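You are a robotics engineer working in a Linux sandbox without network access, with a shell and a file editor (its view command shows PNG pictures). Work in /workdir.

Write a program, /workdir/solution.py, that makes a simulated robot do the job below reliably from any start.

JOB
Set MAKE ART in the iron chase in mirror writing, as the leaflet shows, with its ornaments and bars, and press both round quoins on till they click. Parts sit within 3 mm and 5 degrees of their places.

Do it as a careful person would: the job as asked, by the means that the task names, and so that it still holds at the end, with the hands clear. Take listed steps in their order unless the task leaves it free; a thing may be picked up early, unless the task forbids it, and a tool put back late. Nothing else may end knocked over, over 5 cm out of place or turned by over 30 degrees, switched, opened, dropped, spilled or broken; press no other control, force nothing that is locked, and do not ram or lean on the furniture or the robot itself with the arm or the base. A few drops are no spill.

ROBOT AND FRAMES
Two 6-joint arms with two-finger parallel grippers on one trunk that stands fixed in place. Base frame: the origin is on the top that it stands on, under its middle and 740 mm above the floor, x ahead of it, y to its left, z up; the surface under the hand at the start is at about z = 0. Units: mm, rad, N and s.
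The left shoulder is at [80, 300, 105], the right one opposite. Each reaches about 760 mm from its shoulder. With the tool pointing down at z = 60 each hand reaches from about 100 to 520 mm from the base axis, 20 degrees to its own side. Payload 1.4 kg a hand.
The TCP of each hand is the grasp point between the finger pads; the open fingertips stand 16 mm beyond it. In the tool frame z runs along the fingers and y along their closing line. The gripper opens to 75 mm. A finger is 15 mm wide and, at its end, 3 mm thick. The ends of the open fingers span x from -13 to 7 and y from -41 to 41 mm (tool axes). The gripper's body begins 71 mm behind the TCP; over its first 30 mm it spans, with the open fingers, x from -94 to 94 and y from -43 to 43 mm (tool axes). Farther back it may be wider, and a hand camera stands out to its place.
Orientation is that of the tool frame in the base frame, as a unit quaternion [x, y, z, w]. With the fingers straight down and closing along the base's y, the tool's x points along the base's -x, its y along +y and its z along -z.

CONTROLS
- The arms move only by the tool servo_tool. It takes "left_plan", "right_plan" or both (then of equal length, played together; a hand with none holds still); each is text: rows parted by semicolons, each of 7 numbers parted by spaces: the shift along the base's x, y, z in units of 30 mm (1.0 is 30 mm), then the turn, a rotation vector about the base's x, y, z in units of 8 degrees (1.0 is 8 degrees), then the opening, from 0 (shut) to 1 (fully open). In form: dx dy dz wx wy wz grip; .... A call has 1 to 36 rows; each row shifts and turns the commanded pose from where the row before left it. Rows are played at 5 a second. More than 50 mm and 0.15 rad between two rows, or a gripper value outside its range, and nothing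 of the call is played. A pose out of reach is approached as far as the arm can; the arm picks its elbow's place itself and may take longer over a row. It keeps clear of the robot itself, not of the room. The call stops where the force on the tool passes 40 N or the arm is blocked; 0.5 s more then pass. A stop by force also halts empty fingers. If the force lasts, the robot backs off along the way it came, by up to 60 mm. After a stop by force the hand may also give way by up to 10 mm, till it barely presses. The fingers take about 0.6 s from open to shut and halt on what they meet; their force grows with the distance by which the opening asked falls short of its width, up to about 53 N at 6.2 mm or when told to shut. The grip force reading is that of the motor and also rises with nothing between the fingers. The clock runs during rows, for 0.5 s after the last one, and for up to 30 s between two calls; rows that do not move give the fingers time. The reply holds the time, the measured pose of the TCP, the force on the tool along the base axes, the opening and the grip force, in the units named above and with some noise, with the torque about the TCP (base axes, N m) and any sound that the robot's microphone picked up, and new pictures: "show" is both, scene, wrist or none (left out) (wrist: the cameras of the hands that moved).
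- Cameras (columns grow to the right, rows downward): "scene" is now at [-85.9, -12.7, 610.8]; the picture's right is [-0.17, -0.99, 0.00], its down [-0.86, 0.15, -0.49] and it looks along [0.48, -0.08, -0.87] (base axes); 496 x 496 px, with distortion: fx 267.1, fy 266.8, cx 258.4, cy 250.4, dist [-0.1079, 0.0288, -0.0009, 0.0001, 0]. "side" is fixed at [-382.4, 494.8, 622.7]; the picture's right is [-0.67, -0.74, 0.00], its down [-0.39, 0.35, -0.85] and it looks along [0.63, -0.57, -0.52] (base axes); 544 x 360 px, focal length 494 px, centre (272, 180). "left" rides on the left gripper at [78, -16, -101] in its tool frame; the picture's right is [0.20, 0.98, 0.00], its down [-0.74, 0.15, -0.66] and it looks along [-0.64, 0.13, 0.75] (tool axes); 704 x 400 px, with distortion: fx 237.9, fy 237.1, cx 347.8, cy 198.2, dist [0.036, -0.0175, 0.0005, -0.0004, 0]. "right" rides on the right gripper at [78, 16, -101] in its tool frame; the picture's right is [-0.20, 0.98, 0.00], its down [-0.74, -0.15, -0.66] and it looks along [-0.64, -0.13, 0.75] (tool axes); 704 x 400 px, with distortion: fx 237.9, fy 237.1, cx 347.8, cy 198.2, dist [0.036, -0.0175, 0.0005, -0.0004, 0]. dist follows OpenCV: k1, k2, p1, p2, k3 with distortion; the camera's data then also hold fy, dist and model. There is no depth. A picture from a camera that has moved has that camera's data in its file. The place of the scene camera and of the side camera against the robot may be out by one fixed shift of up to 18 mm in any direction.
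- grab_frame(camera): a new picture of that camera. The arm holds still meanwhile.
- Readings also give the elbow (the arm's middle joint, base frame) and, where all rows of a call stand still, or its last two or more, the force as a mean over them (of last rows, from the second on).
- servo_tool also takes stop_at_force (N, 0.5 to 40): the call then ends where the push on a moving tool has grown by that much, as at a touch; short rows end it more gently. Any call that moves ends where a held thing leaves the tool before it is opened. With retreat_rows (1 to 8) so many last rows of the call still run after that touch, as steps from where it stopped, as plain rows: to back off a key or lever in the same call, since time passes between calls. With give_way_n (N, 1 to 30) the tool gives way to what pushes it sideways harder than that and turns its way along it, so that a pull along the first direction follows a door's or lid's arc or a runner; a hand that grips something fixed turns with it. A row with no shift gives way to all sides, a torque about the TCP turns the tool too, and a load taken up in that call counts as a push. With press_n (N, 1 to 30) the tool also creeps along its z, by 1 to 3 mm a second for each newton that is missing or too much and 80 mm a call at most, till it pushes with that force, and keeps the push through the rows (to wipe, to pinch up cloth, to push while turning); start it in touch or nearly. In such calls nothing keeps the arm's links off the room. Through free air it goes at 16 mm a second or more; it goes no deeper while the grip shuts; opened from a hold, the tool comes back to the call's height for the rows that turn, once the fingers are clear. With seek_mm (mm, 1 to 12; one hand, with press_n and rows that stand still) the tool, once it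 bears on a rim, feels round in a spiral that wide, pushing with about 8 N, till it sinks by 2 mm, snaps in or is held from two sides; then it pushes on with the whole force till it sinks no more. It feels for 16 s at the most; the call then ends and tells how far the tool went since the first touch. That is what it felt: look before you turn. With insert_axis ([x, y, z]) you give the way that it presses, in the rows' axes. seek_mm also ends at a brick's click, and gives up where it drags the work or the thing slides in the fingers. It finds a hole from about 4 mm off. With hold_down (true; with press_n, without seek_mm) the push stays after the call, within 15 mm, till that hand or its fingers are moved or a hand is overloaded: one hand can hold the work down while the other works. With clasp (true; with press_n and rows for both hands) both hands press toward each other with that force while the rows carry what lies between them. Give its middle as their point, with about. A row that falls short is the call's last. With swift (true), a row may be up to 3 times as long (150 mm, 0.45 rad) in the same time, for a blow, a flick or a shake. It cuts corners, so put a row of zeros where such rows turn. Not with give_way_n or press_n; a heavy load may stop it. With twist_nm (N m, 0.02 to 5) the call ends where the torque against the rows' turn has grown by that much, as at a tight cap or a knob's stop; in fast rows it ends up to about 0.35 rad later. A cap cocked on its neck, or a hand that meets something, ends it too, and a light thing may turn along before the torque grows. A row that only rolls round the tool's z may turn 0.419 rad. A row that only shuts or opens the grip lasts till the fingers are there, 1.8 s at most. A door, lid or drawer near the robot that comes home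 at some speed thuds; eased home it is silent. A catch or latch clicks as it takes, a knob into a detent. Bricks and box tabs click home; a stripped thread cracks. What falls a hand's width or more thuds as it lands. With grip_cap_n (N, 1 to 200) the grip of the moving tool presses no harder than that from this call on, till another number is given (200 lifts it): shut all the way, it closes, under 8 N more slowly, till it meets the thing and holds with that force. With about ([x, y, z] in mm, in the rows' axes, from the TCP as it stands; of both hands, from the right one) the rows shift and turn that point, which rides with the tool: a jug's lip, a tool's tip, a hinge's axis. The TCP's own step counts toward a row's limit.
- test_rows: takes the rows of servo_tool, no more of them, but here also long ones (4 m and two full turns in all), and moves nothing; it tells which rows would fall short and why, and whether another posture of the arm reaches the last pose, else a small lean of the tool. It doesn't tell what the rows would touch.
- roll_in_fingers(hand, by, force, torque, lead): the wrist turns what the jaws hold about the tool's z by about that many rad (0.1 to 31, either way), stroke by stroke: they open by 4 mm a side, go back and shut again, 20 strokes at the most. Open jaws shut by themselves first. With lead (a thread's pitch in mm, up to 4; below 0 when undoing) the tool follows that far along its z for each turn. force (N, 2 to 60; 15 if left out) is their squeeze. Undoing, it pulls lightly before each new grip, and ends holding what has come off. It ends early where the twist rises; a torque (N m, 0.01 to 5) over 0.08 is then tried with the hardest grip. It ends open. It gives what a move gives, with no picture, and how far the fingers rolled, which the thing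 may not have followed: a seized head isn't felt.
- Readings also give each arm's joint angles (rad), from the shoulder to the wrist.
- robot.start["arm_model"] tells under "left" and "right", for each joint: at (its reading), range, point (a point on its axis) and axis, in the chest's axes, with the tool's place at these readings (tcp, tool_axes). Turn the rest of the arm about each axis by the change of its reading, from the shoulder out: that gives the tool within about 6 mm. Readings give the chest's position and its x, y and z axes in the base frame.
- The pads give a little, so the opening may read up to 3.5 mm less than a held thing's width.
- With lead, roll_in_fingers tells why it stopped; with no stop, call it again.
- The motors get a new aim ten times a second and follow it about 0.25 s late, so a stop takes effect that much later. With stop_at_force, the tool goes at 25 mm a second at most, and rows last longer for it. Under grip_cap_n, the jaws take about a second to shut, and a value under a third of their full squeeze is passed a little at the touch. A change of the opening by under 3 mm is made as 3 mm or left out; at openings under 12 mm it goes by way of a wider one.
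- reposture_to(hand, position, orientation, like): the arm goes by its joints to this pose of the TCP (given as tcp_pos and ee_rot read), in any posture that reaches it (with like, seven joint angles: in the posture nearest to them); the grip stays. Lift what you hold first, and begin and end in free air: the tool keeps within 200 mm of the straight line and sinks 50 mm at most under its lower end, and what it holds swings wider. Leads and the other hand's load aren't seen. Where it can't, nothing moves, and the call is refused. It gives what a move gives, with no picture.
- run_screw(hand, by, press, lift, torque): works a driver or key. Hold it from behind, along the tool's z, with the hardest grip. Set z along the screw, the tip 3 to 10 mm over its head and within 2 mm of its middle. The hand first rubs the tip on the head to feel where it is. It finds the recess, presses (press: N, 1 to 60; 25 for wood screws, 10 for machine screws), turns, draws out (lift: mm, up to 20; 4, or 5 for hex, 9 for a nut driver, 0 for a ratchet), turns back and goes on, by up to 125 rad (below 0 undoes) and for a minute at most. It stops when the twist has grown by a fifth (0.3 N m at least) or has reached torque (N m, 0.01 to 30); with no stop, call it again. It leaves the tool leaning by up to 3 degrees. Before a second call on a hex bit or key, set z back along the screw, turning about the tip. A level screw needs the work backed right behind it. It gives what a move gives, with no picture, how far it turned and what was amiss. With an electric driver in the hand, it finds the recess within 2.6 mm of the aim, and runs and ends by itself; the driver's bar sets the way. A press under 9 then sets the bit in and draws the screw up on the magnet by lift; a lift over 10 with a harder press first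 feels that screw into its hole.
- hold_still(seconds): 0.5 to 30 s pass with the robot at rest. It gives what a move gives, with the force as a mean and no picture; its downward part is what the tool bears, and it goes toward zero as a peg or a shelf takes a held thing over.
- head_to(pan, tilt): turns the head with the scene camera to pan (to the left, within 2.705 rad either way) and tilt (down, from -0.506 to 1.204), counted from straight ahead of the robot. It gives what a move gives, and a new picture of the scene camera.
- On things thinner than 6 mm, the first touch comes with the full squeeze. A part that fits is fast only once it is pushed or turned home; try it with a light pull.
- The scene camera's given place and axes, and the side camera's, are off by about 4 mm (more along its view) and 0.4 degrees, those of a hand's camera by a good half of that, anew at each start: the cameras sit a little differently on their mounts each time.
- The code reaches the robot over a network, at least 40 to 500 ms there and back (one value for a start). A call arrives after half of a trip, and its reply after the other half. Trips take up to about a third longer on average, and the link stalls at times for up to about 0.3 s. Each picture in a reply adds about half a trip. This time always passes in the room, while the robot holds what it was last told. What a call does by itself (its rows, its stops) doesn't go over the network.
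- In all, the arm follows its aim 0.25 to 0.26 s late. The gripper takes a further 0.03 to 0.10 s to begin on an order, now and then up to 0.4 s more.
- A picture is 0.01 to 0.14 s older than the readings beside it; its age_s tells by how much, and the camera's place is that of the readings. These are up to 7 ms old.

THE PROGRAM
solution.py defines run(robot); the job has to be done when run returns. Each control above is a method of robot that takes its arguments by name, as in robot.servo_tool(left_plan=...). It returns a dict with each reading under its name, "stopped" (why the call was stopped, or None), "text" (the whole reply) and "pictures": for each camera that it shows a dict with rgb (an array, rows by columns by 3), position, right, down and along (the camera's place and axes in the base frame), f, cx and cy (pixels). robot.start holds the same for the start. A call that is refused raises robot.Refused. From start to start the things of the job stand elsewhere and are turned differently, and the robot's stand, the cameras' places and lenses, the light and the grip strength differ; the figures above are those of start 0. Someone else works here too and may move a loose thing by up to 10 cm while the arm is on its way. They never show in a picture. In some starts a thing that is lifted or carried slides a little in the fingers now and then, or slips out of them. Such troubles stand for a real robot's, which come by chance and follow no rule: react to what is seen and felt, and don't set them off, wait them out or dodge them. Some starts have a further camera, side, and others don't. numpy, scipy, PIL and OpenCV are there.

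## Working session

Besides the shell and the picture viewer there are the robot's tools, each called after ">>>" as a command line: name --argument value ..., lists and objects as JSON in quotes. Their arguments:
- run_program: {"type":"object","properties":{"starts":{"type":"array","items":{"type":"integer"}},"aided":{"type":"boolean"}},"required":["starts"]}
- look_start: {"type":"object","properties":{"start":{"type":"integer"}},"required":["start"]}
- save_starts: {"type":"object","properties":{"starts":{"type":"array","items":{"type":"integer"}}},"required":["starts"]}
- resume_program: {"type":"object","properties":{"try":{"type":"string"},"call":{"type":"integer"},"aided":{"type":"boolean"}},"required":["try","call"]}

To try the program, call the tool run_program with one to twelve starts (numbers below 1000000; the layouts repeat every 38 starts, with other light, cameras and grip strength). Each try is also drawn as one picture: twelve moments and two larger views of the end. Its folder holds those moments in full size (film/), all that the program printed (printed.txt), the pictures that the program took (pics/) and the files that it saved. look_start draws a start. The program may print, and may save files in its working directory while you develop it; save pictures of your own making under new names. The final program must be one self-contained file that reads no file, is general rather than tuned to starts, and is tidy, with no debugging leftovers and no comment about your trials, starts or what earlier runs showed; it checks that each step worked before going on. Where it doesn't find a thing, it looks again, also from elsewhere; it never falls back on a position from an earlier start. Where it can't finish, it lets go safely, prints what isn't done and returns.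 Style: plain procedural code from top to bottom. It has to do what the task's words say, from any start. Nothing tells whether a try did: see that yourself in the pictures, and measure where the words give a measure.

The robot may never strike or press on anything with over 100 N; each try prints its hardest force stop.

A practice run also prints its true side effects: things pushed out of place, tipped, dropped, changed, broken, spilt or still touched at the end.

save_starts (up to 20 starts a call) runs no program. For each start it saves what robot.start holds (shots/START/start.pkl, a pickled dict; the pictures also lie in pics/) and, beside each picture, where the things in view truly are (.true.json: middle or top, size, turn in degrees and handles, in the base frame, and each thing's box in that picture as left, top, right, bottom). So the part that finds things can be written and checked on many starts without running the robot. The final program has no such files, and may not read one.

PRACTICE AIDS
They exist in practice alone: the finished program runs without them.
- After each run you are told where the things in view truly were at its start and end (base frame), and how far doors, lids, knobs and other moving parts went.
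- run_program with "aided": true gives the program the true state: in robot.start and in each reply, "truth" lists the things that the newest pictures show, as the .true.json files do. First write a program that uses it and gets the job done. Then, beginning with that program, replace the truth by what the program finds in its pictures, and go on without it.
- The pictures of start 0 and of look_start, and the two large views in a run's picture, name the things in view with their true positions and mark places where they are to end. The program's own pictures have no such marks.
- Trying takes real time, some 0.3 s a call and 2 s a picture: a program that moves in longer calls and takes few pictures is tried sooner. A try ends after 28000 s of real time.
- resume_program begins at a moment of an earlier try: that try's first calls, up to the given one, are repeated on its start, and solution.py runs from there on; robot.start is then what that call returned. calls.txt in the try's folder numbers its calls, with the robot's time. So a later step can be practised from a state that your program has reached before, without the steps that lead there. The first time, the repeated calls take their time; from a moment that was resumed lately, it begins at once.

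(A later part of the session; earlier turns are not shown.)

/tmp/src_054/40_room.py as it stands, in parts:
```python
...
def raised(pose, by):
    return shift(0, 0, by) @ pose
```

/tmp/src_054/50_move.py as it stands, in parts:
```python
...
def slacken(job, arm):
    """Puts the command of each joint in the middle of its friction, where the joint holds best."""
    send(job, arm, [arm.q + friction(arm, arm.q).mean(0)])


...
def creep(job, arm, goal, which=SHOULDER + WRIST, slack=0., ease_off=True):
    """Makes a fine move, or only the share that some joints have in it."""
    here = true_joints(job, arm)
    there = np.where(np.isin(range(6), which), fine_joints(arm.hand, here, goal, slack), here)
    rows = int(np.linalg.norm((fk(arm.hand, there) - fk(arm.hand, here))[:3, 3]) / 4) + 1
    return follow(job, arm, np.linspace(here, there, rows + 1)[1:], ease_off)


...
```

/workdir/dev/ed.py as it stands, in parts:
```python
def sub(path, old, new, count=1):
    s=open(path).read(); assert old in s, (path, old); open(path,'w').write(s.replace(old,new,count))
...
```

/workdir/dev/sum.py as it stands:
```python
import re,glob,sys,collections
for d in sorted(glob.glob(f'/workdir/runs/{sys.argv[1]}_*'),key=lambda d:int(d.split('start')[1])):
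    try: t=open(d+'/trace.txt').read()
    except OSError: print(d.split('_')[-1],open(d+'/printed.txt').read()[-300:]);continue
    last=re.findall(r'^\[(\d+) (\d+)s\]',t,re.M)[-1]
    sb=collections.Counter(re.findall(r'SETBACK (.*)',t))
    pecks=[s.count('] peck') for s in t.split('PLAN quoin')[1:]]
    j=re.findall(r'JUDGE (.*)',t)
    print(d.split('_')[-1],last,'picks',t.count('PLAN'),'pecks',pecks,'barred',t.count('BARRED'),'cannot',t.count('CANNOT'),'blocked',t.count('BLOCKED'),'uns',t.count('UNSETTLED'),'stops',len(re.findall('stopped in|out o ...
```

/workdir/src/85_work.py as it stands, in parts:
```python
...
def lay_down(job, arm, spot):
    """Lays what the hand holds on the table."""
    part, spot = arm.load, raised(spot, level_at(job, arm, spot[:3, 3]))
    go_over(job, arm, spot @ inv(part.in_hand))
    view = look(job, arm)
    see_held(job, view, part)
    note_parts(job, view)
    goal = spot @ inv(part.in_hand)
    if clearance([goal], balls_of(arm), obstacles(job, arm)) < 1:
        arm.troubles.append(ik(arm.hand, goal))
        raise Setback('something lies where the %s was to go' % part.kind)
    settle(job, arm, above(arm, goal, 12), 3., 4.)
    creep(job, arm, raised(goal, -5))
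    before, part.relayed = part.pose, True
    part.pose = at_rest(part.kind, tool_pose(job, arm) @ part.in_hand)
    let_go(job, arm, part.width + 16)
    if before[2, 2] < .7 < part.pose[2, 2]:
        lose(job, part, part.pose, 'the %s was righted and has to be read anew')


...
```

>>> run_program --starts '[3036,3037,3038,3039,3040,3041,3042,3043,3044,3045,3046,3047]' --aided true

```text
start 3036: the program ran to its end; ended at 1475 s after 830 calls; force stops 0; side effects: none; picture: runs/055_start3036/film.png
truly, at the start (base frame, mm): iron chase middle [357.0, 154.0, 8.0], turned -88.0 degrees; letter m block middle [254.0, 342.0, 12.0], turned -9.0 degrees; letter a block middle [498.0, 63.0, 12.0], turned 58.0 degrees; letter k block middle [174.0, 592.0, 12.0], turned -135.0 degrees; letter e block middle [288.0, 488.0, 12.0], turned -38.0 degrees; diamond ornament block middle [441.0, 404.0, 12.0], turned 107.0 degrees; letter a block middle [158.0, 215.0, 12.0], turned 129.0 degrees; letter r block middle [521.0, 444.0, 12.0], turned 101.0 degrees; letter t block middle [508.0, 521.0, 12.0], turned -87.0 degrees; tree ornament block middle [403.0, 341.0, 12.0], turned 143.0 degrees; long spacing bar middle [470.0, -153.0, 7.0], turned -85.0 degrees; long spacing bar middle [118.0, 137.0, 7.0], turned 21.0 degrees; side bar middle [405.0, -135.0, 7.0], turned 77.0 degrees; round quoin middle [190.0, 42.0, 10.0], turned 59.0 degrees; round quoin middle [300.0, -11.0, 10.0], turned -5.0 degrees; leaflet middle [657.0, 109.0, 133.0], turned -89.0 degrees
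truly, at the end (base frame, mm): iron chase middle [357.0, 153.0, 8.0], turned -88.0 degrees; letter m block middle [408.0, 86.0, 17.0], turned -88.0 degrees; letter a block middle [407.0, 123.0, 17.0], turned -88.0 degrees; letter k block middle [406.0, 157.0, 17.0], turned -88.0 degrees; letter e block middle [405.0, 188.0, 17.0], turned -88.0 degrees; diamond ornament block middle [353.0, 74.0, 17.0], turned -88.0 degrees; letter a block middle [352.0, 101.0, 17.0], turned -88.0 degrees; letter r block middle [351.0, 134.0, 17.0], turned -88.0 degrees; letter t block middle [350.0, 165.0, 17.0], turned -88.0 degrees; tree ornament block middle [349.0, 190.0, 17.0], turned -88.0 degrees; long spacing bar middle [323.0, 132.0, 12.0], turned -88.0 degrees; long spacing bar middle [379.0, 134.0, 12.0], turned -88.0 degrees; side bar middle [370.0, 209.0, 12.0], turned 1.0 degrees; round quoin middle [369.0, 229.0, 15.0], turned -145.0 degrees; round quoin middle [301.0, 131.0, 15.0], turned -46.0 degrees
The form is set and both quoins have clicked.

start 3037: the program ran to its end; ended at 1273 s after 736 calls; force stops 0; side effects: none; picture: runs/055_start3037/film.png
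truly, at the start (base frame, mm): iron chase middle [347.0, -2.0, 8.0], turned -87.0 degrees; letter m block middle [236.0, 170.0, 12.0], turned 24.0 degrees; letter a block middle [520.0, 245.0, 12.0], turned -1.0 degrees; letter k block middle [358.0, 182.0, 12.0], turned -27.0 degrees; letter e block middle [448.0, 193.0, 12.0], turned 31.0 degrees; diamond ornament block middle [113.0, -54.0, 12.0], turned -114.0 degrees; letter a block middle [374.0, 380.0, 12.0], turned 60.0 degrees; letter r block middle [500.0, 72.0, 12.0], turned -123.0 degrees; letter t block middle [343.0, 300.0, 12.0], turned 18.0 degrees; tree ornament block middle [187.0, -22.0, 12.0], turned 67.0 degrees; long spacing bar middle [198.0, -285.0, 7.0], turned -125.0 degrees; long spacing bar middle [348.0, -311.0, 7.0], turned -36.0 degrees; side bar middle [462.0, -245.0, 7.0], turned 93.0 degrees; round quoin middle [117.0, -118.0, 10.0], turned 5.0 degrees; round quoin middle [335.0, -202.0, 10.0], turned 10.0 degrees; ink tin middle [699.0, 320.0, 28.0], turned 0.0 degrees
truly, at the end (base frame, mm): iron chase middle [347.0, -2.0, 8.0], turned -87.0 degrees; letter m block middle [400.0, -68.0, 17.0], turned -87.0 degrees; letter a block middle [343.0, -55.0, 17.0], turned -87.0 degrees; letter k block middle [396.0, 2.0, 17.0], turned -87.0 degrees; letter e block middle [394.0, 33.0, 17.0], turned -87.0 degrees; diamond ornament block middle [345.0, -81.0, 17.0], turned -87.0 degrees; letter a block middle [398.0, -31.0, 17.0], turned -87.0 degrees; letter r block middle [341.0, -22.0, 17.0], turned -87.0 degrees; letter t block middle [340.0, 9.0, 17.0], turned -87.0 degrees; tree ornament block middle [338.0, 34.0, 17.0], turned -87.0 degrees; long spacing bar middle [313.0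, -25.0, 12.0], turned -87.0 degrees; long spacing bar middle [369.0, -21.0, 12.0], turned 93.0 degrees; side bar middle [359.0, 53.0, 12.0], turned -177.0 degrees; round quoin middle [357.0, 74.0, 15.0], turned 107.0 degrees; round quoin middle [292.0, -26.0, 15.0], turned 90.0 degrees
The form is set and both quoins have clicked.

start 3038: the program ran to its end; ended at 1485 s after 805 calls; force stops 0; side effects: none; picture: runs/055_start3038/film.png
truly, at the start (base frame, mm): iron chase middle [376.0, -269.0, 8.0], turned -7.0 degrees; letter m block middle [114.0, 96.0, 12.0], turned -156.0 degrees; letter a block middle [274.0, 136.0, 12.0], turned -148.0 degrees; letter k block middle [175.0, -46.0, 12.0], turned 44.0 degrees; letter e block middle [176.0, 53.0, 12.0], turned -15.0 degrees; diamond ornament block middle [141.0, -238.0, 12.0], turned 50.0 degrees; letter a block middle [400.0, 55.0, 12.0], turned -59.0 degrees; letter r block middle [507.0, -114.0, 12.0], turned -154.0 degrees; letter t block middle [429.0, -70.0, 12.0], turned -61.0 degrees; tree ornament block middle [289.0, -55.0, 12.0], turned 69.0 degrees; long spacing bar middle [440.0, -560.0, 7.0], turned -166.0 degrees; long spacing bar middle [163.0, -364.0, 7.0], turned -92.0 degrees; side bar middle [514.0, -432.0, 7.0], turned -92.0 degrees; round quoin middle [359.0, -403.0, 10.0], turned -34.0 degrees; round quoin middle [245.0, -400.0, 10.0], turned 108.0 degrees; ink tin middle [684.0, 220.0, 28.0], turned 0.0 degrees
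truly, at the end (base frame, mm): iron chase middle [376.0, -269.0, 8.0], turned -7.0 degrees; letter m block middle [450.0, -229.0, 17.0], turned -7.0 degrees; letter a block middle [427.0, -282.0, 17.0], turned -7.0 degrees; letter k block middle [380.0, -220.0, 17.0], turned -7.0 degrees; letter e block middle [349.0, -217.0, 17.0], turned -7.0 degrees; diamond ornament block middle [454.0, -285.0, 17.0], turned -7.0 degrees; letter a block middle [413.0, -224.0, 17.0], turned -7.0 degrees; letter r block middle [394.0, -279.0, 17.0], turned -7.0 degrees; letter t block middle [363.0, -275.0, 17.0], turned -7.0 degrees; tree ornament block middle [338.0, -272.0, 17.0], turned -7.0 degrees; long spacing bar middle [399.0, -251.0, 12.0], turned 173.0 degrees; long spacing bar middle [392.0, -307.0, 12.0], turned -7.0 degrees; side bar middle [323.0, -248.0, 12.0], turned -98.0 degrees; round quoin middle [303.0, -247.0, 15.0], turned -100.0 degrees; round quoin middle [390.0, -328.0, 15.0], turned 126.0 degrees; leaflet middle [660.0, -264.0, 133.0], turned -89.0 degrees
The form is set and both quoins have clicked.

start 3039: the program ran to its end; ended at 1419 s after 801 calls; force stops 0; side effects: none; picture: runs/055_start3039/film.png
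truly, at the start (base frame, mm): iron chase middle [349.0, 60.0, 8.0], turned -90.0 degrees; letter m block middle [195.0, 318.0, 12.0], turned 15.0 degrees; letter a block middle [450.0, 237.0, 12.0], turned -69.0 degrees; letter k block middle [322.0, 244.0, 12.0], turned 85.0 degrees; letter e block middle [184.0, 469.0, 12.0], turned 115.0 degrees; diamond ornament block middle [228.0, 202.0, 12.0], turned 90.0 degrees; letter a block middle [390.0, 331.0, 12.0], turned -5.0 degrees; letter r block middle [187.0, -34.0, 12.0], turned -171.0 degrees; letter t block middle [316.0, 378.0, 12.0], turned 142.0 degrees; tree ornament block middle [177.0, 54.0, 12.0], turned -35.0 degrees; long spacing bar middle [173.0, -141.0, 7.0], turned -66.0 degrees; long spacing bar middle [540.0, -221.0, 7.0], turned -82.0 degrees; side bar middle [330.0, -314.0, 7.0], turned 179.0 degrees; round quoin middle [428.0, -75.0, 10.0], turned -63.0 degrees; round quoin middle [345.0, -169.0, 10.0], turned 106.0 degrees; leaflet middle [645.0, 90.0, 133.0], turned -95.0 degrees
truly, at the end (base frame, mm): iron chase middle [349.0, 60.0, 8.0], turned -90.0 degrees; letter m block middle [398.0, -9.0, 17.0], turned -90.0 degrees; letter a block middle [398.0, 28.0, 17.0], turned -90.0 degrees; letter k block middle [398.0, 62.0, 17.0], turned -90.0 degrees; letter e block middle [398.0, 92.0, 17.0], turned -90.0 degrees; diamond ornament block middle [342.0, -19.0, 17.0], turned 90.0 degrees; letter a block middle [342.0, 8.0, 17.0], turned -90.0 degrees; letter r block middle [342.0, 41.0, 17.0], turned -90.0 degrees; letter t block middle [342.0, 72.0, 17.0], turned -90.0 degrees; tree ornament block middle [342.0, 97.0, 17.0], turned -89.0 degrees; long spacing bar middle [370.0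, 39.0, 12.0], turned -90.0 degrees; long spacing bar middle [314.0, 39.0, 12.0], turned 90.0 degrees; side bar middle [364.0, 115.0, 12.0], turned 179.0 degrees; round quoin middle [363.0, 135.0, 15.0], turned -115.0 degrees; round quoin middle [292.0, 40.0, 15.0], turned 31.0 degrees
Trying again: lost sight of the long bar
The form is set and both quoins have clicked.

start 3040: the program ran to its end; ended at 1362 s after 848 calls; force stops 0; side effects: none; picture: runs/055_start3040/film.png
truly, at the start (base frame, mm): iron chase middle [298.0, -64.0, 8.0], turned -91.0 degrees; letter m block middle [335.0, 153.0, 12.0], turned -42.0 degrees; letter a block middle [251.0, 150.0, 12.0], turned -35.0 degrees; letter k block middle [465.0, 21.0, 12.0], turned -44.0 degrees; letter e block middle [109.0, 126.0, 12.0], turned -25.0 degrees; diamond ornament block middle [522.0, 230.0, 12.0], turned -71.0 degrees; letter a block middle [167.0, 201.0, 12.0], turned -27.0 degrees; letter r block middle [154.0, -262.0, 12.0], turned -179.0 degrees; letter t block middle [242.0, 275.0, 12.0], turned 150.0 degrees; tree ornament block middle [106.0, -111.0, 12.0], turned 153.0 degrees; long spacing bar middle [216.0, -293.0, 7.0], turned -89.0 degrees; long spacing bar middle [238.0, -444.0, 7.0], turned -18.0 degrees; side bar middle [306.0, -255.0, 7.0], turned -41.0 degrees; round quoin middle [349.0, -362.0, 10.0], turned 40.0 degrees; round quoin middle [431.0, -172.0, 10.0], turned 85.0 degrees; ink tin middle [634.0, 370.0, 28.0], turned 0.0 degrees
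truly, at the end (base frame, mm): iron chase middle [298.0, -64.0, 8.0], turned -91.0 degrees; letter m block middle [345.0, -134.0, 17.0], turned -91.0 degrees; letter a block middle [346.0, -97.0, 17.0], turned -91.0 degrees; letter k block middle [347.0, -63.0, 17.0], turned -91.0 degrees; letter e block middle [347.0, -33.0, 17.0], turned -91.0 degrees; diamond ornament block middle [289.0, -143.0, 17.0], turned -91.0 degrees; letter a block middle [289.0, -116.0, 17.0], turned -91.0 degrees; letter r block middle [290.0, -83.0, 17.0], turned -91.0 degrees; letter t block middle [291.0, -52.0, 17.0], turned -91.0 degrees; tree ornament block middle [291.0, -28.0, 17.0], turned -91.0 degrees; long spacing bar middle [262.0, -84.0, 12.0], turned -91.0 degrees; long spacing bar middle [318.0, -85.0, 12.0], turned 89.0 degrees; side bar middle [313.0, -10.0, 12.0], turned -2.0 degrees; round quoin middle [313.0, 11.0, 15.0], turned 41.0 degrees; round quoin middle [241.0, -84.0, 15.0], turned -13.0 degrees; ink tin middle [634.0, 370.0, 28.0], turned 0.0 degrees
Trying again: lost sight of the diamond
The form is set and both quoins have clicked.

start 3041: the program ran to its end; ended at 1227 s after 767 calls; force stops 0; side effects: none; picture: runs/055_start3041/film.png
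truly, at the start (base frame, mm): iron chase middle [323.0, 288.0, 8.0], turned 89.0 degrees; letter m block middle [355.0, 531.0, 12.0], turned -114.0 degrees; letter a block middle [421.0, 672.0, 12.0], turned -171.0 degrees; letter k block middle [163.0, 510.0, 12.0], turned -175.0 degrees; letter e block middle [276.0, 587.0, 12.0], turned 7.0 degrees; diamond ornament block middle [98.0, 422.0, 12.0], turned -145.0 degrees; letter a block middle [394.0, 436.0, 12.0], turned -175.0 degrees; letter r block middle [190.0, 334.0, 12.0], turned 120.0 degrees; letter t block middle [304.0, 470.0, 12.0], turned 104.0 degrees; tree ornament block middle [439.0, 527.0, 12.0], turned 153.0 degrees; long spacing bar middle [399.0, -37.0, 7.0], turned 136.0 degrees; long spacing bar middle [196.0, 108.0, 7.0], turned -79.0 degrees; side bar middle [387.0, 93.0, 7.0], turned -102.0 degrees; round quoin middle [174.0, 257.0, 10.0], turned 129.0 degrees; round quoin middle [85.0, -45.0, 10.0], turned 158.0 degrees
truly, at the end (base frame, mm): iron chase middle [323.0, 288.0, 8.0], turned 89.0 degrees; letter m block middle [275.0, 358.0, 17.0], turned 89.0 degrees; letter a block middle [331.0, 340.0, 17.0], turned 89.0 degrees; letter k block middle [274.0, 287.0, 17.0], turned 89.0 degrees; letter e block middle [274.0, 256.0, 17.0], turned 89.0 degrees; diamond ornament block middle [331.0, 367.0, 17.0], turned 89.0 degrees; letter a block middle [275.0, 321.0, 17.0], turned 89.0 degrees; letter r block middle [330.0, 307.0, 17.0], turned 89.0 degrees; letter t block middle [330.0, 276.0, 17.0], turned 89.0 degrees; tree ornament block middle [330.0, 251.0, 17.0], turned 89.0 degrees; long spacing bar middle [359.0, 308.0, 12.0], turned -91.0 degrees; long spacing bar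 middle [303.0, 309.0, 12.0], turned -91.0 degrees; side bar middle [308.0, 234.0, 12.0], turned -1.0 degrees; round quoin middle [380.0, 307.0, 15.0], turned 114.0 degrees; round quoin middle [308.0, 213.0, 15.0], turned 59.0 degrees; leaflet middle [586.0, 294.0, 133.0], turned -90.0 degrees
The form is set and both quoins have clicked.

start 3042: the program ran to its end; ended at 1457 s after 854 calls; force stops 0; side effects: none; picture: runs/055_start3042/film.png
truly, at the start (base frame, mm): iron chase middle [349.0, -40.0, 8.0], turned -90.0 degrees; letter m block middle [392.0, 131.0, 12.0], turned 113.0 degrees; letter a block middle [171.0, 225.0, 12.0], turned -74.0 degrees; letter k block middle [465.0, 167.0, 12.0], turned 22.0 degrees; letter e block middle [301.0, 362.0, 12.0], turned 144.0 degrees; diamond ornament block middle [503.0, 69.0, 12.0], turned -51.0 degrees; letter a block middle [394.0, 298.0, 12.0], turned 57.0 degrees; letter r block middle [194.0, 291.0, 12.0], turned -172.0 degrees; letter t block middle [250.0, 159.0, 12.0], turned -135.0 degrees; tree ornament block middle [202.0, 73.0, 12.0], turned 163.0 degrees; long spacing bar middle [357.0, -242.0, 7.0], turned 37.0 degrees; long spacing bar middle [148.0, -4.0, 7.0], turned -27.0 degrees; side bar middle [435.0, -359.0, 7.0], turned 86.0 degrees; round quoin middle [489.0, -108.0, 10.0], turned 102.0 degrees; round quoin middle [327.0, -420.0, 10.0], turned -53.0 degrees; ink tin middle [699.0, 320.0, 28.0], turned 0.0 degrees
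truly, at the end (base frame, mm): iron chase middle [349.0, -40.0, 8.0], turned -90.0 degrees; letter m block middle [398.0, -109.0, 17.0], turned -90.0 degrees; letter a block middle [342.0, -92.0, 17.0], turned -90.0 degrees; letter k block middle [398.0, -38.0, 17.0], turned -90.0 degrees; letter e block middle [398.0, -8.0, 17.0], turned -90.0 degrees; diamond ornament block middle [342.0, -119.0, 17.0], turned -90.0 degrees; letter a block middle [398.0, -72.0, 17.0], turned -90.0 degrees; letter r block middle [342.0, -59.0, 17.0], turned -90.0 degrees; letter t block middle [342.0, -28.0, 17.0], turned -90.0 degrees; tree ornament block middle [342.0, -3.0, 17.0], turned -90.0 degrees; long spacing bar middle [370.0, -61.0, 12.0], turned 90.0 degrees; long spacing bar middle [314.0, -61.0, 12.0], turned -90.0 degrees; side bar middle [364.0, 15.0, 12.0], turned 0.0 degrees; round quoin middle [292.0, -60.0, 15.0], turned -179.0 degrees; round quoin middle [363.0, 35.0, 15.0], turned -31.0 degrees
The form is set and both quoins have clicked.

start 3043: the program ran to its end; ended at 1574 s after 925 calls; force stops 0; side effects: none; picture: runs/055_start3043/film.png
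truly, at the start (base frame, mm): iron chase middle [313.0, 120.0, 8.0], turned -6.0 degrees; letter m block middle [133.0, 421.0, 12.0], turned 54.0 degrees; letter a block middle [322.0, 306.0, 12.0], turned 92.0 degrees; letter k block middle [389.0, 465.0, 12.0], turned 143.0 degrees; letter e block middle [487.0, 182.0, 12.0], turned -19.0 degrees; diamond ornament block middle [150.0, 329.0, 12.0], turned 103.0 degrees; letter a block middle [530.0, 404.0, 12.0], turned 66.0 degrees; letter r block middle [93.0, 112.0, 12.0], turned -9.0 degrees; letter t block middle [314.0, 485.0, 12.0], turned -51.0 degrees; tree ornament block middle [477.0, 20.0, 12.0], turned 25.0 degrees; long spacing bar middle [138.0, -153.0, 7.0], turned -107.0 degrees; long spacing bar middle [416.0, -290.0, 7.0], turned 154.0 degrees; side bar middle [291.0, -71.0, 7.0], turned -163.0 degrees; round quoin middle [450.0, -125.0, 10.0], turned 109.0 degrees; round quoin middle [471.0, -56.0, 10.0], turned 78.0 degrees; leaflet middle [647.0, 65.0, 133.0], turned -91.0 degrees
truly, at the end (base frame, mm): iron chase middle [313.0, 120.0, 8.0], turned -6.0 degrees; letter m block middle [386.0, 161.0, 17.0], turned -6.0 degrees; letter a block middle [349.0, 165.0, 17.0], turned -6.0 degrees; letter k block middle [316.0, 169.0, 17.0], turned -6.0 degrees; letter e block middle [286.0, 172.0, 17.0], turned -6.0 degrees; diamond ornament block middle [390.0, 104.0, 17.0], turned -6.0 degrees; letter a block middle [364.0, 107.0, 17.0], turned -6.0 degrees; letter r block middle [331.0, 111.0, 17.0], turned -6.0 degrees; letter t block middle [300.0, 114.0, 17.0], turned -6.0 degrees; tree ornament block middle [275.0, 117.0, 17.0], turned -6.0 degrees; long spacing bar middle [335.0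, 138.0, 12.0], turned -6.0 degrees; long spacing bar middle [329.0, 82.0, 12.0], turned 174.0 degrees; side bar middle [260.0, 139.0, 12.0], turned -96.0 degrees; round quoin middle [239.0, 141.0, 15.0], turned 7.0 degrees; round quoin middle [327.0, 61.0, 15.0], turned 140.0 degrees
The form is set and both quoins have clicked.

start 3044: the program ran to its end; ended at 1763 s after 815 calls; force stops 0; side effects: none; picture: runs/055_start3044/film.png
truly, at the start (base frame, mm): iron chase middle [364.0, 12.0, 8.0], turned 146.0 degrees; letter m block middle [558.0, 315.0, 12.0], turned 114.0 degrees; letter a block middle [421.0, 445.0, 12.0], turned -90.0 degrees; letter k block middle [388.0, 205.0, 12.0], turned -35.0 degrees; letter e block middle [293.0, 225.0, 12.0], turned -112.0 degrees; diamond ornament block middle [384.0, 300.0, 12.0], turned -10.0 degrees; letter a block middle [596.0, 248.0, 12.0], turned -116.0 degrees; letter r block middle [259.0, 384.0, 12.0], turned -63.0 degrees; letter t block middle [640.0, 437.0, 12.0], turned 144.0 degrees; tree ornament block middle [531.0, 445.0, 12.0], turned -114.0 degrees; long spacing bar middle [99.0, -52.0, 7.0], turned -120.0 degrees; long spacing bar middle [175.0, -78.0, 7.0], turned 34.0 degrees; side bar middle [234.0, 152.0, 7.0], turned -57.0 degrees; round quoin middle [191.0, 80.0, 10.0], turned -66.0 degrees; round quoin middle [197.0, -221.0, 10.0], turned 65.0 degrees; leaflet middle [484.0, -220.0, 133.0], turned -134.0 degrees
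truly, at the end (base frame, mm): iron chase middle [364.0, 12.0, 8.0], turned 146.0 degrees; letter m block middle [280.0, 10.0, 17.0], turned 146.0 degrees; letter a block middle [310.0, -11.0, 17.0], turned 146.0 degrees; letter k block middle [338.0, -29.0, 17.0], turned 146.0 degrees; letter e block middle [364.0, -47.0, 17.0], turned 146.0 degrees; diamond ornament block middle [303.0, 62.0, 17.0], turned -34.0 degrees; letter a block middle [325.0, 47.0, 17.0], turned 146.0 degrees; letter r block middle [352.0, 29.0, 17.0], turned 146.0 degrees; letter t block middle [378.0, 11.0, 17.0], turned 146.0 degrees; tree ornament block middle [398.0, -2.0, 17.0], turned 146.0 degrees; long spacing bar middle [335.0, 6.0, 12.0], turned -34.0 degrees; long spacing bar middle [367.0, 52.0, 12.0], turned 146.0 degrees; side bar middle [402.0, -30.0, 12.0], turned -125.0 degrees; round quoin middle [379.0, 70.0, 15.0], turned 126.0 degrees; round quoin middle [419.0, -42.0, 15.0], turned -136.0 degrees; leaflet middle [484.0, -220.0, 133.0], turned -134.0 degrees
Trying again: lost sight of the E
The form is set and both quoins have clicked.

start 3045: the program ran to its end; ended at 1607 s after 927 calls; force stops 0; side effects: none; picture: runs/055_start3045/film.png
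truly, at the start (base frame, mm): iron chase middle [303.0, 223.0, 8.0], turned -94.0 degrees; letter m block middle [402.0, 375.0, 12.0], turned 114.0 degrees; letter a block middle [362.0, 488.0, 12.0], turned 54.0 degrees; letter k block middle [239.0, 408.0, 12.0], turned 127.0 degrees; letter e block middle [444.0, 235.0, 12.0], turned -110.0 degrees; diamond ornament block middle [181.0, 474.0, 12.0], turned -32.0 degrees; letter a block middle [454.0, 535.0, 12.0], turned -34.0 degrees; letter r block middle [331.0, 639.0, 12.0], turned -144.0 degrees; letter t block middle [165.0, 378.0, 12.0], turned -41.0 degrees; tree ornament block middle [172.0, 249.0, 12.0], turned -63.0 degrees; long spacing bar middle [318.0, -24.0, 7.0], turned 160.0 degrees; long spacing bar middle [105.0, -30.0, 7.0], turned -126.0 degrees; side bar middle [89.0, 120.0, 7.0], turned -36.0 degrees; round quoin middle [279.0, 75.0, 10.0], turned 12.0 degrees; round quoin middle [329.0, -166.0, 10.0], turned 78.0 degrees; ink tin middle [634.0, 670.0, 28.0], turned 0.0 degrees
truly, at the end (base frame, mm): iron chase middle [303.0, 223.0, 8.0], turned -94.0 degrees; letter m block middle [347.0, 151.0, 17.0], turned -94.0 degrees; letter a block middle [350.0, 188.0, 17.0], turned -94.0 degrees; letter k block middle [352.0, 221.0, 17.0], turned -94.0 degrees; letter e block middle [355.0, 252.0, 17.0], turned -94.0 degrees; diamond ornament block middle [290.0, 145.0, 17.0], turned -94.0 degrees; letter a block middle [292.0, 172.0, 17.0], turned -94.0 degrees; letter r block middle [295.0, 204.0, 17.0], turned -94.0 degrees; letter t block middle [297.0, 235.0, 17.0], turned -94.0 degrees; tree ornament block middle [299.0, 261.0, 17.0], turned -94.0 degrees; long spacing bar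 middle [323.0, 201.0, 12.0], turned -94.0 degrees; long spacing bar middle [267.0, 206.0, 12.0], turned -94.0 degrees; side bar middle [322.0, 276.0, 12.0], turned -6.0 degrees; round quoin middle [323.0, 297.0, 15.0], turned 52.0 degrees; round quoin middle [245.0, 207.0, 15.0], turned 65.0 degrees; leaflet middle [595.0, 221.0, 133.0], turned -94.0 degrees
The form is set and both quoins have clicked.

start 3046: the program ran to its end; ended at 1491 s after 853 calls; force stops 1, the hardest at 40 N; side effects: none; picture: runs/055_start3046/film.png
truly, at the start (base frame, mm): iron chase middle [357.0, -173.0, 8.0], turned -92.0 degrees; letter m block middle [350.0, 16.0, 12.0], turned 87.0 degrees; letter a block middle [331.0, 145.0, 12.0], turned 55.0 degrees; letter k block middle [254.0, 83.0, 12.0], turned -145.0 degrees; letter e block middle [453.0, 209.0, 12.0], turned -47.0 degrees; diamond ornament block middle [375.0, 309.0, 12.0], turned 98.0 degrees; letter a block middle [177.0, 135.0, 12.0], turned 162.0 degrees; letter r block middle [530.0, 79.0, 12.0], turned 8.0 degrees; letter t block middle [182.0, 229.0, 12.0], turned 80.0 degrees; tree ornament block middle [468.0, 23.0, 12.0], turned 156.0 degrees; long spacing bar middle [501.0, -159.0, 7.0], turned 86.0 degrees; long spacing bar middle [381.0, -434.0, 7.0], turned 70.0 degrees; side bar middle [178.0, -193.0, 7.0], turned 44.0 degrees; round quoin middle [193.0, -456.0, 10.0], turned -78.0 degrees; round quoin middle [285.0, -437.0, 10.0], turned 109.0 degrees; leaflet middle [642.0, -189.0, 133.0], turned -94.0 degrees
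truly, at the end (base frame, mm): iron chase middle [357.0, -173.0, 8.0], turned -92.0 degrees; letter m block middle [403.0, -244.0, 17.0], turned -92.0 degrees; letter a block middle [347.0, -225.0, 17.0], turned -92.0 degrees; letter k block middle [406.0, -174.0, 17.0], turned -92.0 degrees; letter e block middle [407.0, -143.0, 17.0], turned -92.0 degrees; diamond ornament block middle [346.0, -252.0, 17.0], turned -92.0 degrees; letter a block middle [404.0, -207.0, 17.0], turned -92.0 degrees; letter r block middle [349.0, -192.0, 17.0], turned -92.0 degrees; letter t block middle [350.0, -161.0, 17.0], turned -92.0 degrees; tree ornament block middle [351.0, -136.0, 17.0], turned -92.0 degrees; long spacing bar middle [321.0, -192.0, 12.0], turned 88.0 degrees; long spacing bar middle [377.0, -195.0, 12.0], turned 88.0 degrees; side bar middle [373.0, -119.0, 12.0], turned -2.0 degrees; round quoin middle [374.0, -98.0, 15.0], turned 67.0 degrees; round quoin middle [299.0, -191.0, 15.0], turned 42.0 degrees
Trying again: lost sight of the K
The form is set and both quoins have clicked.

start 3047: the program ran to its end; ended at 1449 s after 871 calls; force stops 0; side effects: none; picture: runs/055_start3047/film.png
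truly, at the start (base frame, mm): iron chase middle [361.0, -129.0, 8.0], turned -97.0 degrees; letter m block middle [299.0, 51.0, 12.0], turned 162.0 degrees; letter a block middle [331.0, 192.0, 12.0], turned -72.0 degrees; letter k block middle [457.0, 81.0, 12.0], turned -64.0 degrees; letter e block middle [233.0, 231.0, 12.0], turned 68.0 degrees; diamond ornament block middle [545.0, 83.0, 12.0], turned -21.0 degrees; letter a block middle [422.0, 235.0, 12.0], turned -174.0 degrees; letter r block middle [331.0, -310.0, 12.0], turned -93.0 degrees; letter t block middle [593.0, 220.0, 12.0], turned 38.0 degrees; tree ornament block middle [217.0, 66.0, 12.0], turned -102.0 degrees; long spacing bar middle [471.0, -333.0, 7.0], turned -80.0 degrees; long spacing bar middle [380.0, -476.0, 7.0], turned -49.0 degrees; side bar middle [253.0, -333.0, 7.0], turned 108.0 degrees; round quoin middle [201.0, -192.0, 10.0], turned -72.0 degrees; round quoin middle [418.0, -310.0, 10.0], turned -142.0 degrees; leaflet middle [634.0, -194.0, 133.0], turned -88.0 degrees
truly, at the end (base frame, mm): iron chase middle [361.0, -129.0, 8.0], turned -97.0 degrees; letter m block middle [401.0, -203.0, 17.0], turned -97.0 degrees; letter a block middle [406.0, -166.0, 17.0], turned -97.0 degrees; letter k block middle [410.0, -133.0, 17.0], turned -97.0 degrees; letter e block middle [414.0, -102.0, 17.0], turned -97.0 degrees; diamond ornament block middle [344.0, -206.0, 17.0], turned 83.0 degrees; letter a block middle [348.0, -179.0, 17.0], turned -97.0 degrees; letter r block middle [352.0, -147.0, 17.0], turned -97.0 degrees; letter t block middle [356.0, -116.0, 17.0], turned -97.0 degrees; tree ornament block middle [359.0, -91.0, 17.0], turned -97.0 degrees;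 long spacing bar middle [379.0, -152.0, 12.0], turned -97.0 degrees; long spacing bar middle [324.0, -145.0, 12.0], turned 83.0 degrees; side bar middle [382.0, -76.0, 12.0], turned 173.0 degrees; round quoin middle [302.0, -142.0, 15.0], turned 151.0 degrees; round quoin middle [384.0, -55.0, 15.0], turned -155.0 degrees
The form is set and both quoins have clicked.
```

```bash
cd /workdir; python3 dev/sum.py 055 | cut -c1-400; grep -n -B14 -A8 "stopped in" runs/055_start3046/trace.txt | cut -c1-260
```

```text
start3036 ('830', '1475') picks 18 pecks [1, 1] barred 0 cannot 0 blocked 0 uns 1 stops 0 thud 0 {} worst 1.02 []
start3037 ('736', '1273') picks 14 pecks [1, 1] barred 0 cannot 2 blocked 0 uns 0 stops 0 thud 0 {} worst 1.39 []
start3038 ('805', '1485') picks 15 pecks [2, 1] barred 0 cannot 2 blocked 0 uns 0 stops 0 thud 0 {} worst 1.31 []
start3039 ('801', '1419') picks 16 pecks [1, 1] barred 0 cannot 0 blocked 0 uns 2 stops 0 thud 0 {'lost sight of the long bar': 1} worst 0.54 []
start3040 ('848', '1362') picks 16 pecks [1, 1] barred 0 cannot 0 blocked 0 uns 0 stops 0 thud 0 {'lost sight of the diamond': 1} worst 1.68 []
start3041 ('767', '1227') picks 14 pecks [1, 1] barred 0 cannot 1 blocked 0 uns 0 stops 0 thud 0 {} worst 0.85 []
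start3042 ('854', '1457') picks 17 pecks [1, 1] barred 0 cannot 0 blocked 0 uns 0 stops 0 thud 0 {} worst 0.54 []
start3043 ('925', '1574') picks 16 pecks [1, 1] barred 0 cannot 1 blocked 0 uns 0 stops 0 thud 0 {} worst 1.46 []
start3044 ('815', '1762') picks 16 pecks [1, 1] barred 0 cannot 0 blocked 0 uns 0 stops 0 thud 0 {'lost sight of the E': 1} worst 1.5 []
start3045 ('927', '1606') picks 15 pecks [1, 0, 1] barred 0 cannot 3 blocked 0 uns 0 stops 0 thud 0 {} worst 1.15 []
start3046 ('853', '1491') picks 20 pecks [1, 1] barred 0 cannot 0 blocked 0 uns 0 stops 1 thud 0 {'lost sight of the K': 1} worst 1.33 []
start3047 ('871', '1449') picks 18 pecks [1, 1] barred 0 cannot 0 blocked 1 uns 0 stops 0 thud 0 {} worst 0.92 []
1137-[506 878s]  fit T share 0.97 112 d [ -0.83   0.06   0.29  -0.49 -23.76   1.83] sd [0.36 0.17 0.47 7.28 9.19 6.92] at [190.55 231.28  39.53] 79.69
1138-[507 878s] TEXT test_rows ['every row is in reach']
1139-[507 878s]  travel left 3.97 [8, 8, 28, 28] 0
1140-[508 878s] TEXT test_rows ['every row is in reach']
1141-[509 882s]   send left [281.44  19.62  52.6 ] lag [-3.  1.  3.  1. -3. -9.] F [-1.49, 3.86, -1.2] open 41.2 56.5
1142-[510 883s]   send left [281.44  19.62  52.6 ] lag [-3.  1.  3.  1. -3. -8.] F [-1.41, 3.1, -1.06] open 41.2 56.8
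1143-[510 883s]  look #96 left
1144-[510 883s]  fit T share 0.98 114 d [-0.06 -0.03 -0.09 -0.08 -0.48  0.57] sd [0.38 0.18 0.49 7.53 8.92 6.83] at [280.18  17.6   32.08] 60.08
1145-[510 883s]  fit T share 0.0 0 d [0. 0. 0. 0. 0. 0.] sd [  4.08   4.12   3.53   6.23   6.27 133.36] at [267.88  -6.34  -1.5 ] 60.0
1146-[510 883s]  fit T share 0.0 0 d [0. 0. 0. 0. 0. 0.] sd [  4.08   4.12   3.53   6.23   6.27 133.36] at [267.88  -6.34  -1.5 ] -120.0
1147-[510 883s]  settle 0 2.41 21.62 False
1148-[511 885s]   send left [280.48  22.01  30.  ] lag [  4. -25.  22. -18.   9.  -6.] F [1.39, -3.54, 0.13] open 41.2 56.7
1149-[511 885s]  settle 1 0.69 -0.97 True
1150-[512 887s]   send left [279.48  24.36  19.48] lag [  5.  28.  16. -24.   7.  -6.] F [-2.75, 1.61, 5.64] open 41.2 56.9
1151:[513 888s] TEXT servo_tool ['stopped in row 1 (left hand): the force on the tool passed its limit at 40 N (the readings are from after the stop); the commanded pose is now the measured one']
1152-[513 888s]   send left [278.76  26.14  16.19] lag [0. 0. 0. 0. 0. 0.] F [-3.16, 2.51, 5.45] open 58.0 0.0
1153-[514 890s]   send left [278.78  25.65  52.96] lag [-2.  6. -7.  5.  2.  3.] F [-2.45, 4.31, -1.38] open 58.0 0.0
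1154-[514 890s] STATE 8 T
1155-[515 894s]   send left [278.88  25.47  55.  ] lag [ -3. -22.  -4.   4.   2.   3.] F [-0.59, 0.81, -2.24] open 58.0 0.1
1156-[516 894s] TEXT test_rows ['every row is in reach']
1157-[516 894s]  travel left 1.83 [8, 8, 28, 28] 0
1158-[517 894s] TEXT test_rows ['every row is in reach']
1159-[518 901s]   send left [213.27 405.77 139.4 ] lag [ 8. -9.  8. 12. -5.  2.] F [2.48, 0.15, 1.54] open 58.0 0.2
```

```bash
cd /workdir; python3 - <<'E'
import sys; sys.path.insert(0,'dev')
from ed import *
sub('src/85_work.py','''    creep(job, arm, raised(goal, -5))
    before,''','''    creep(job, arm, raised(goal, -5))
    slacken(job, arm)
    before,''')
E
./build.sh dev/main.py dev/x10.py
```

```text
(no output)
```

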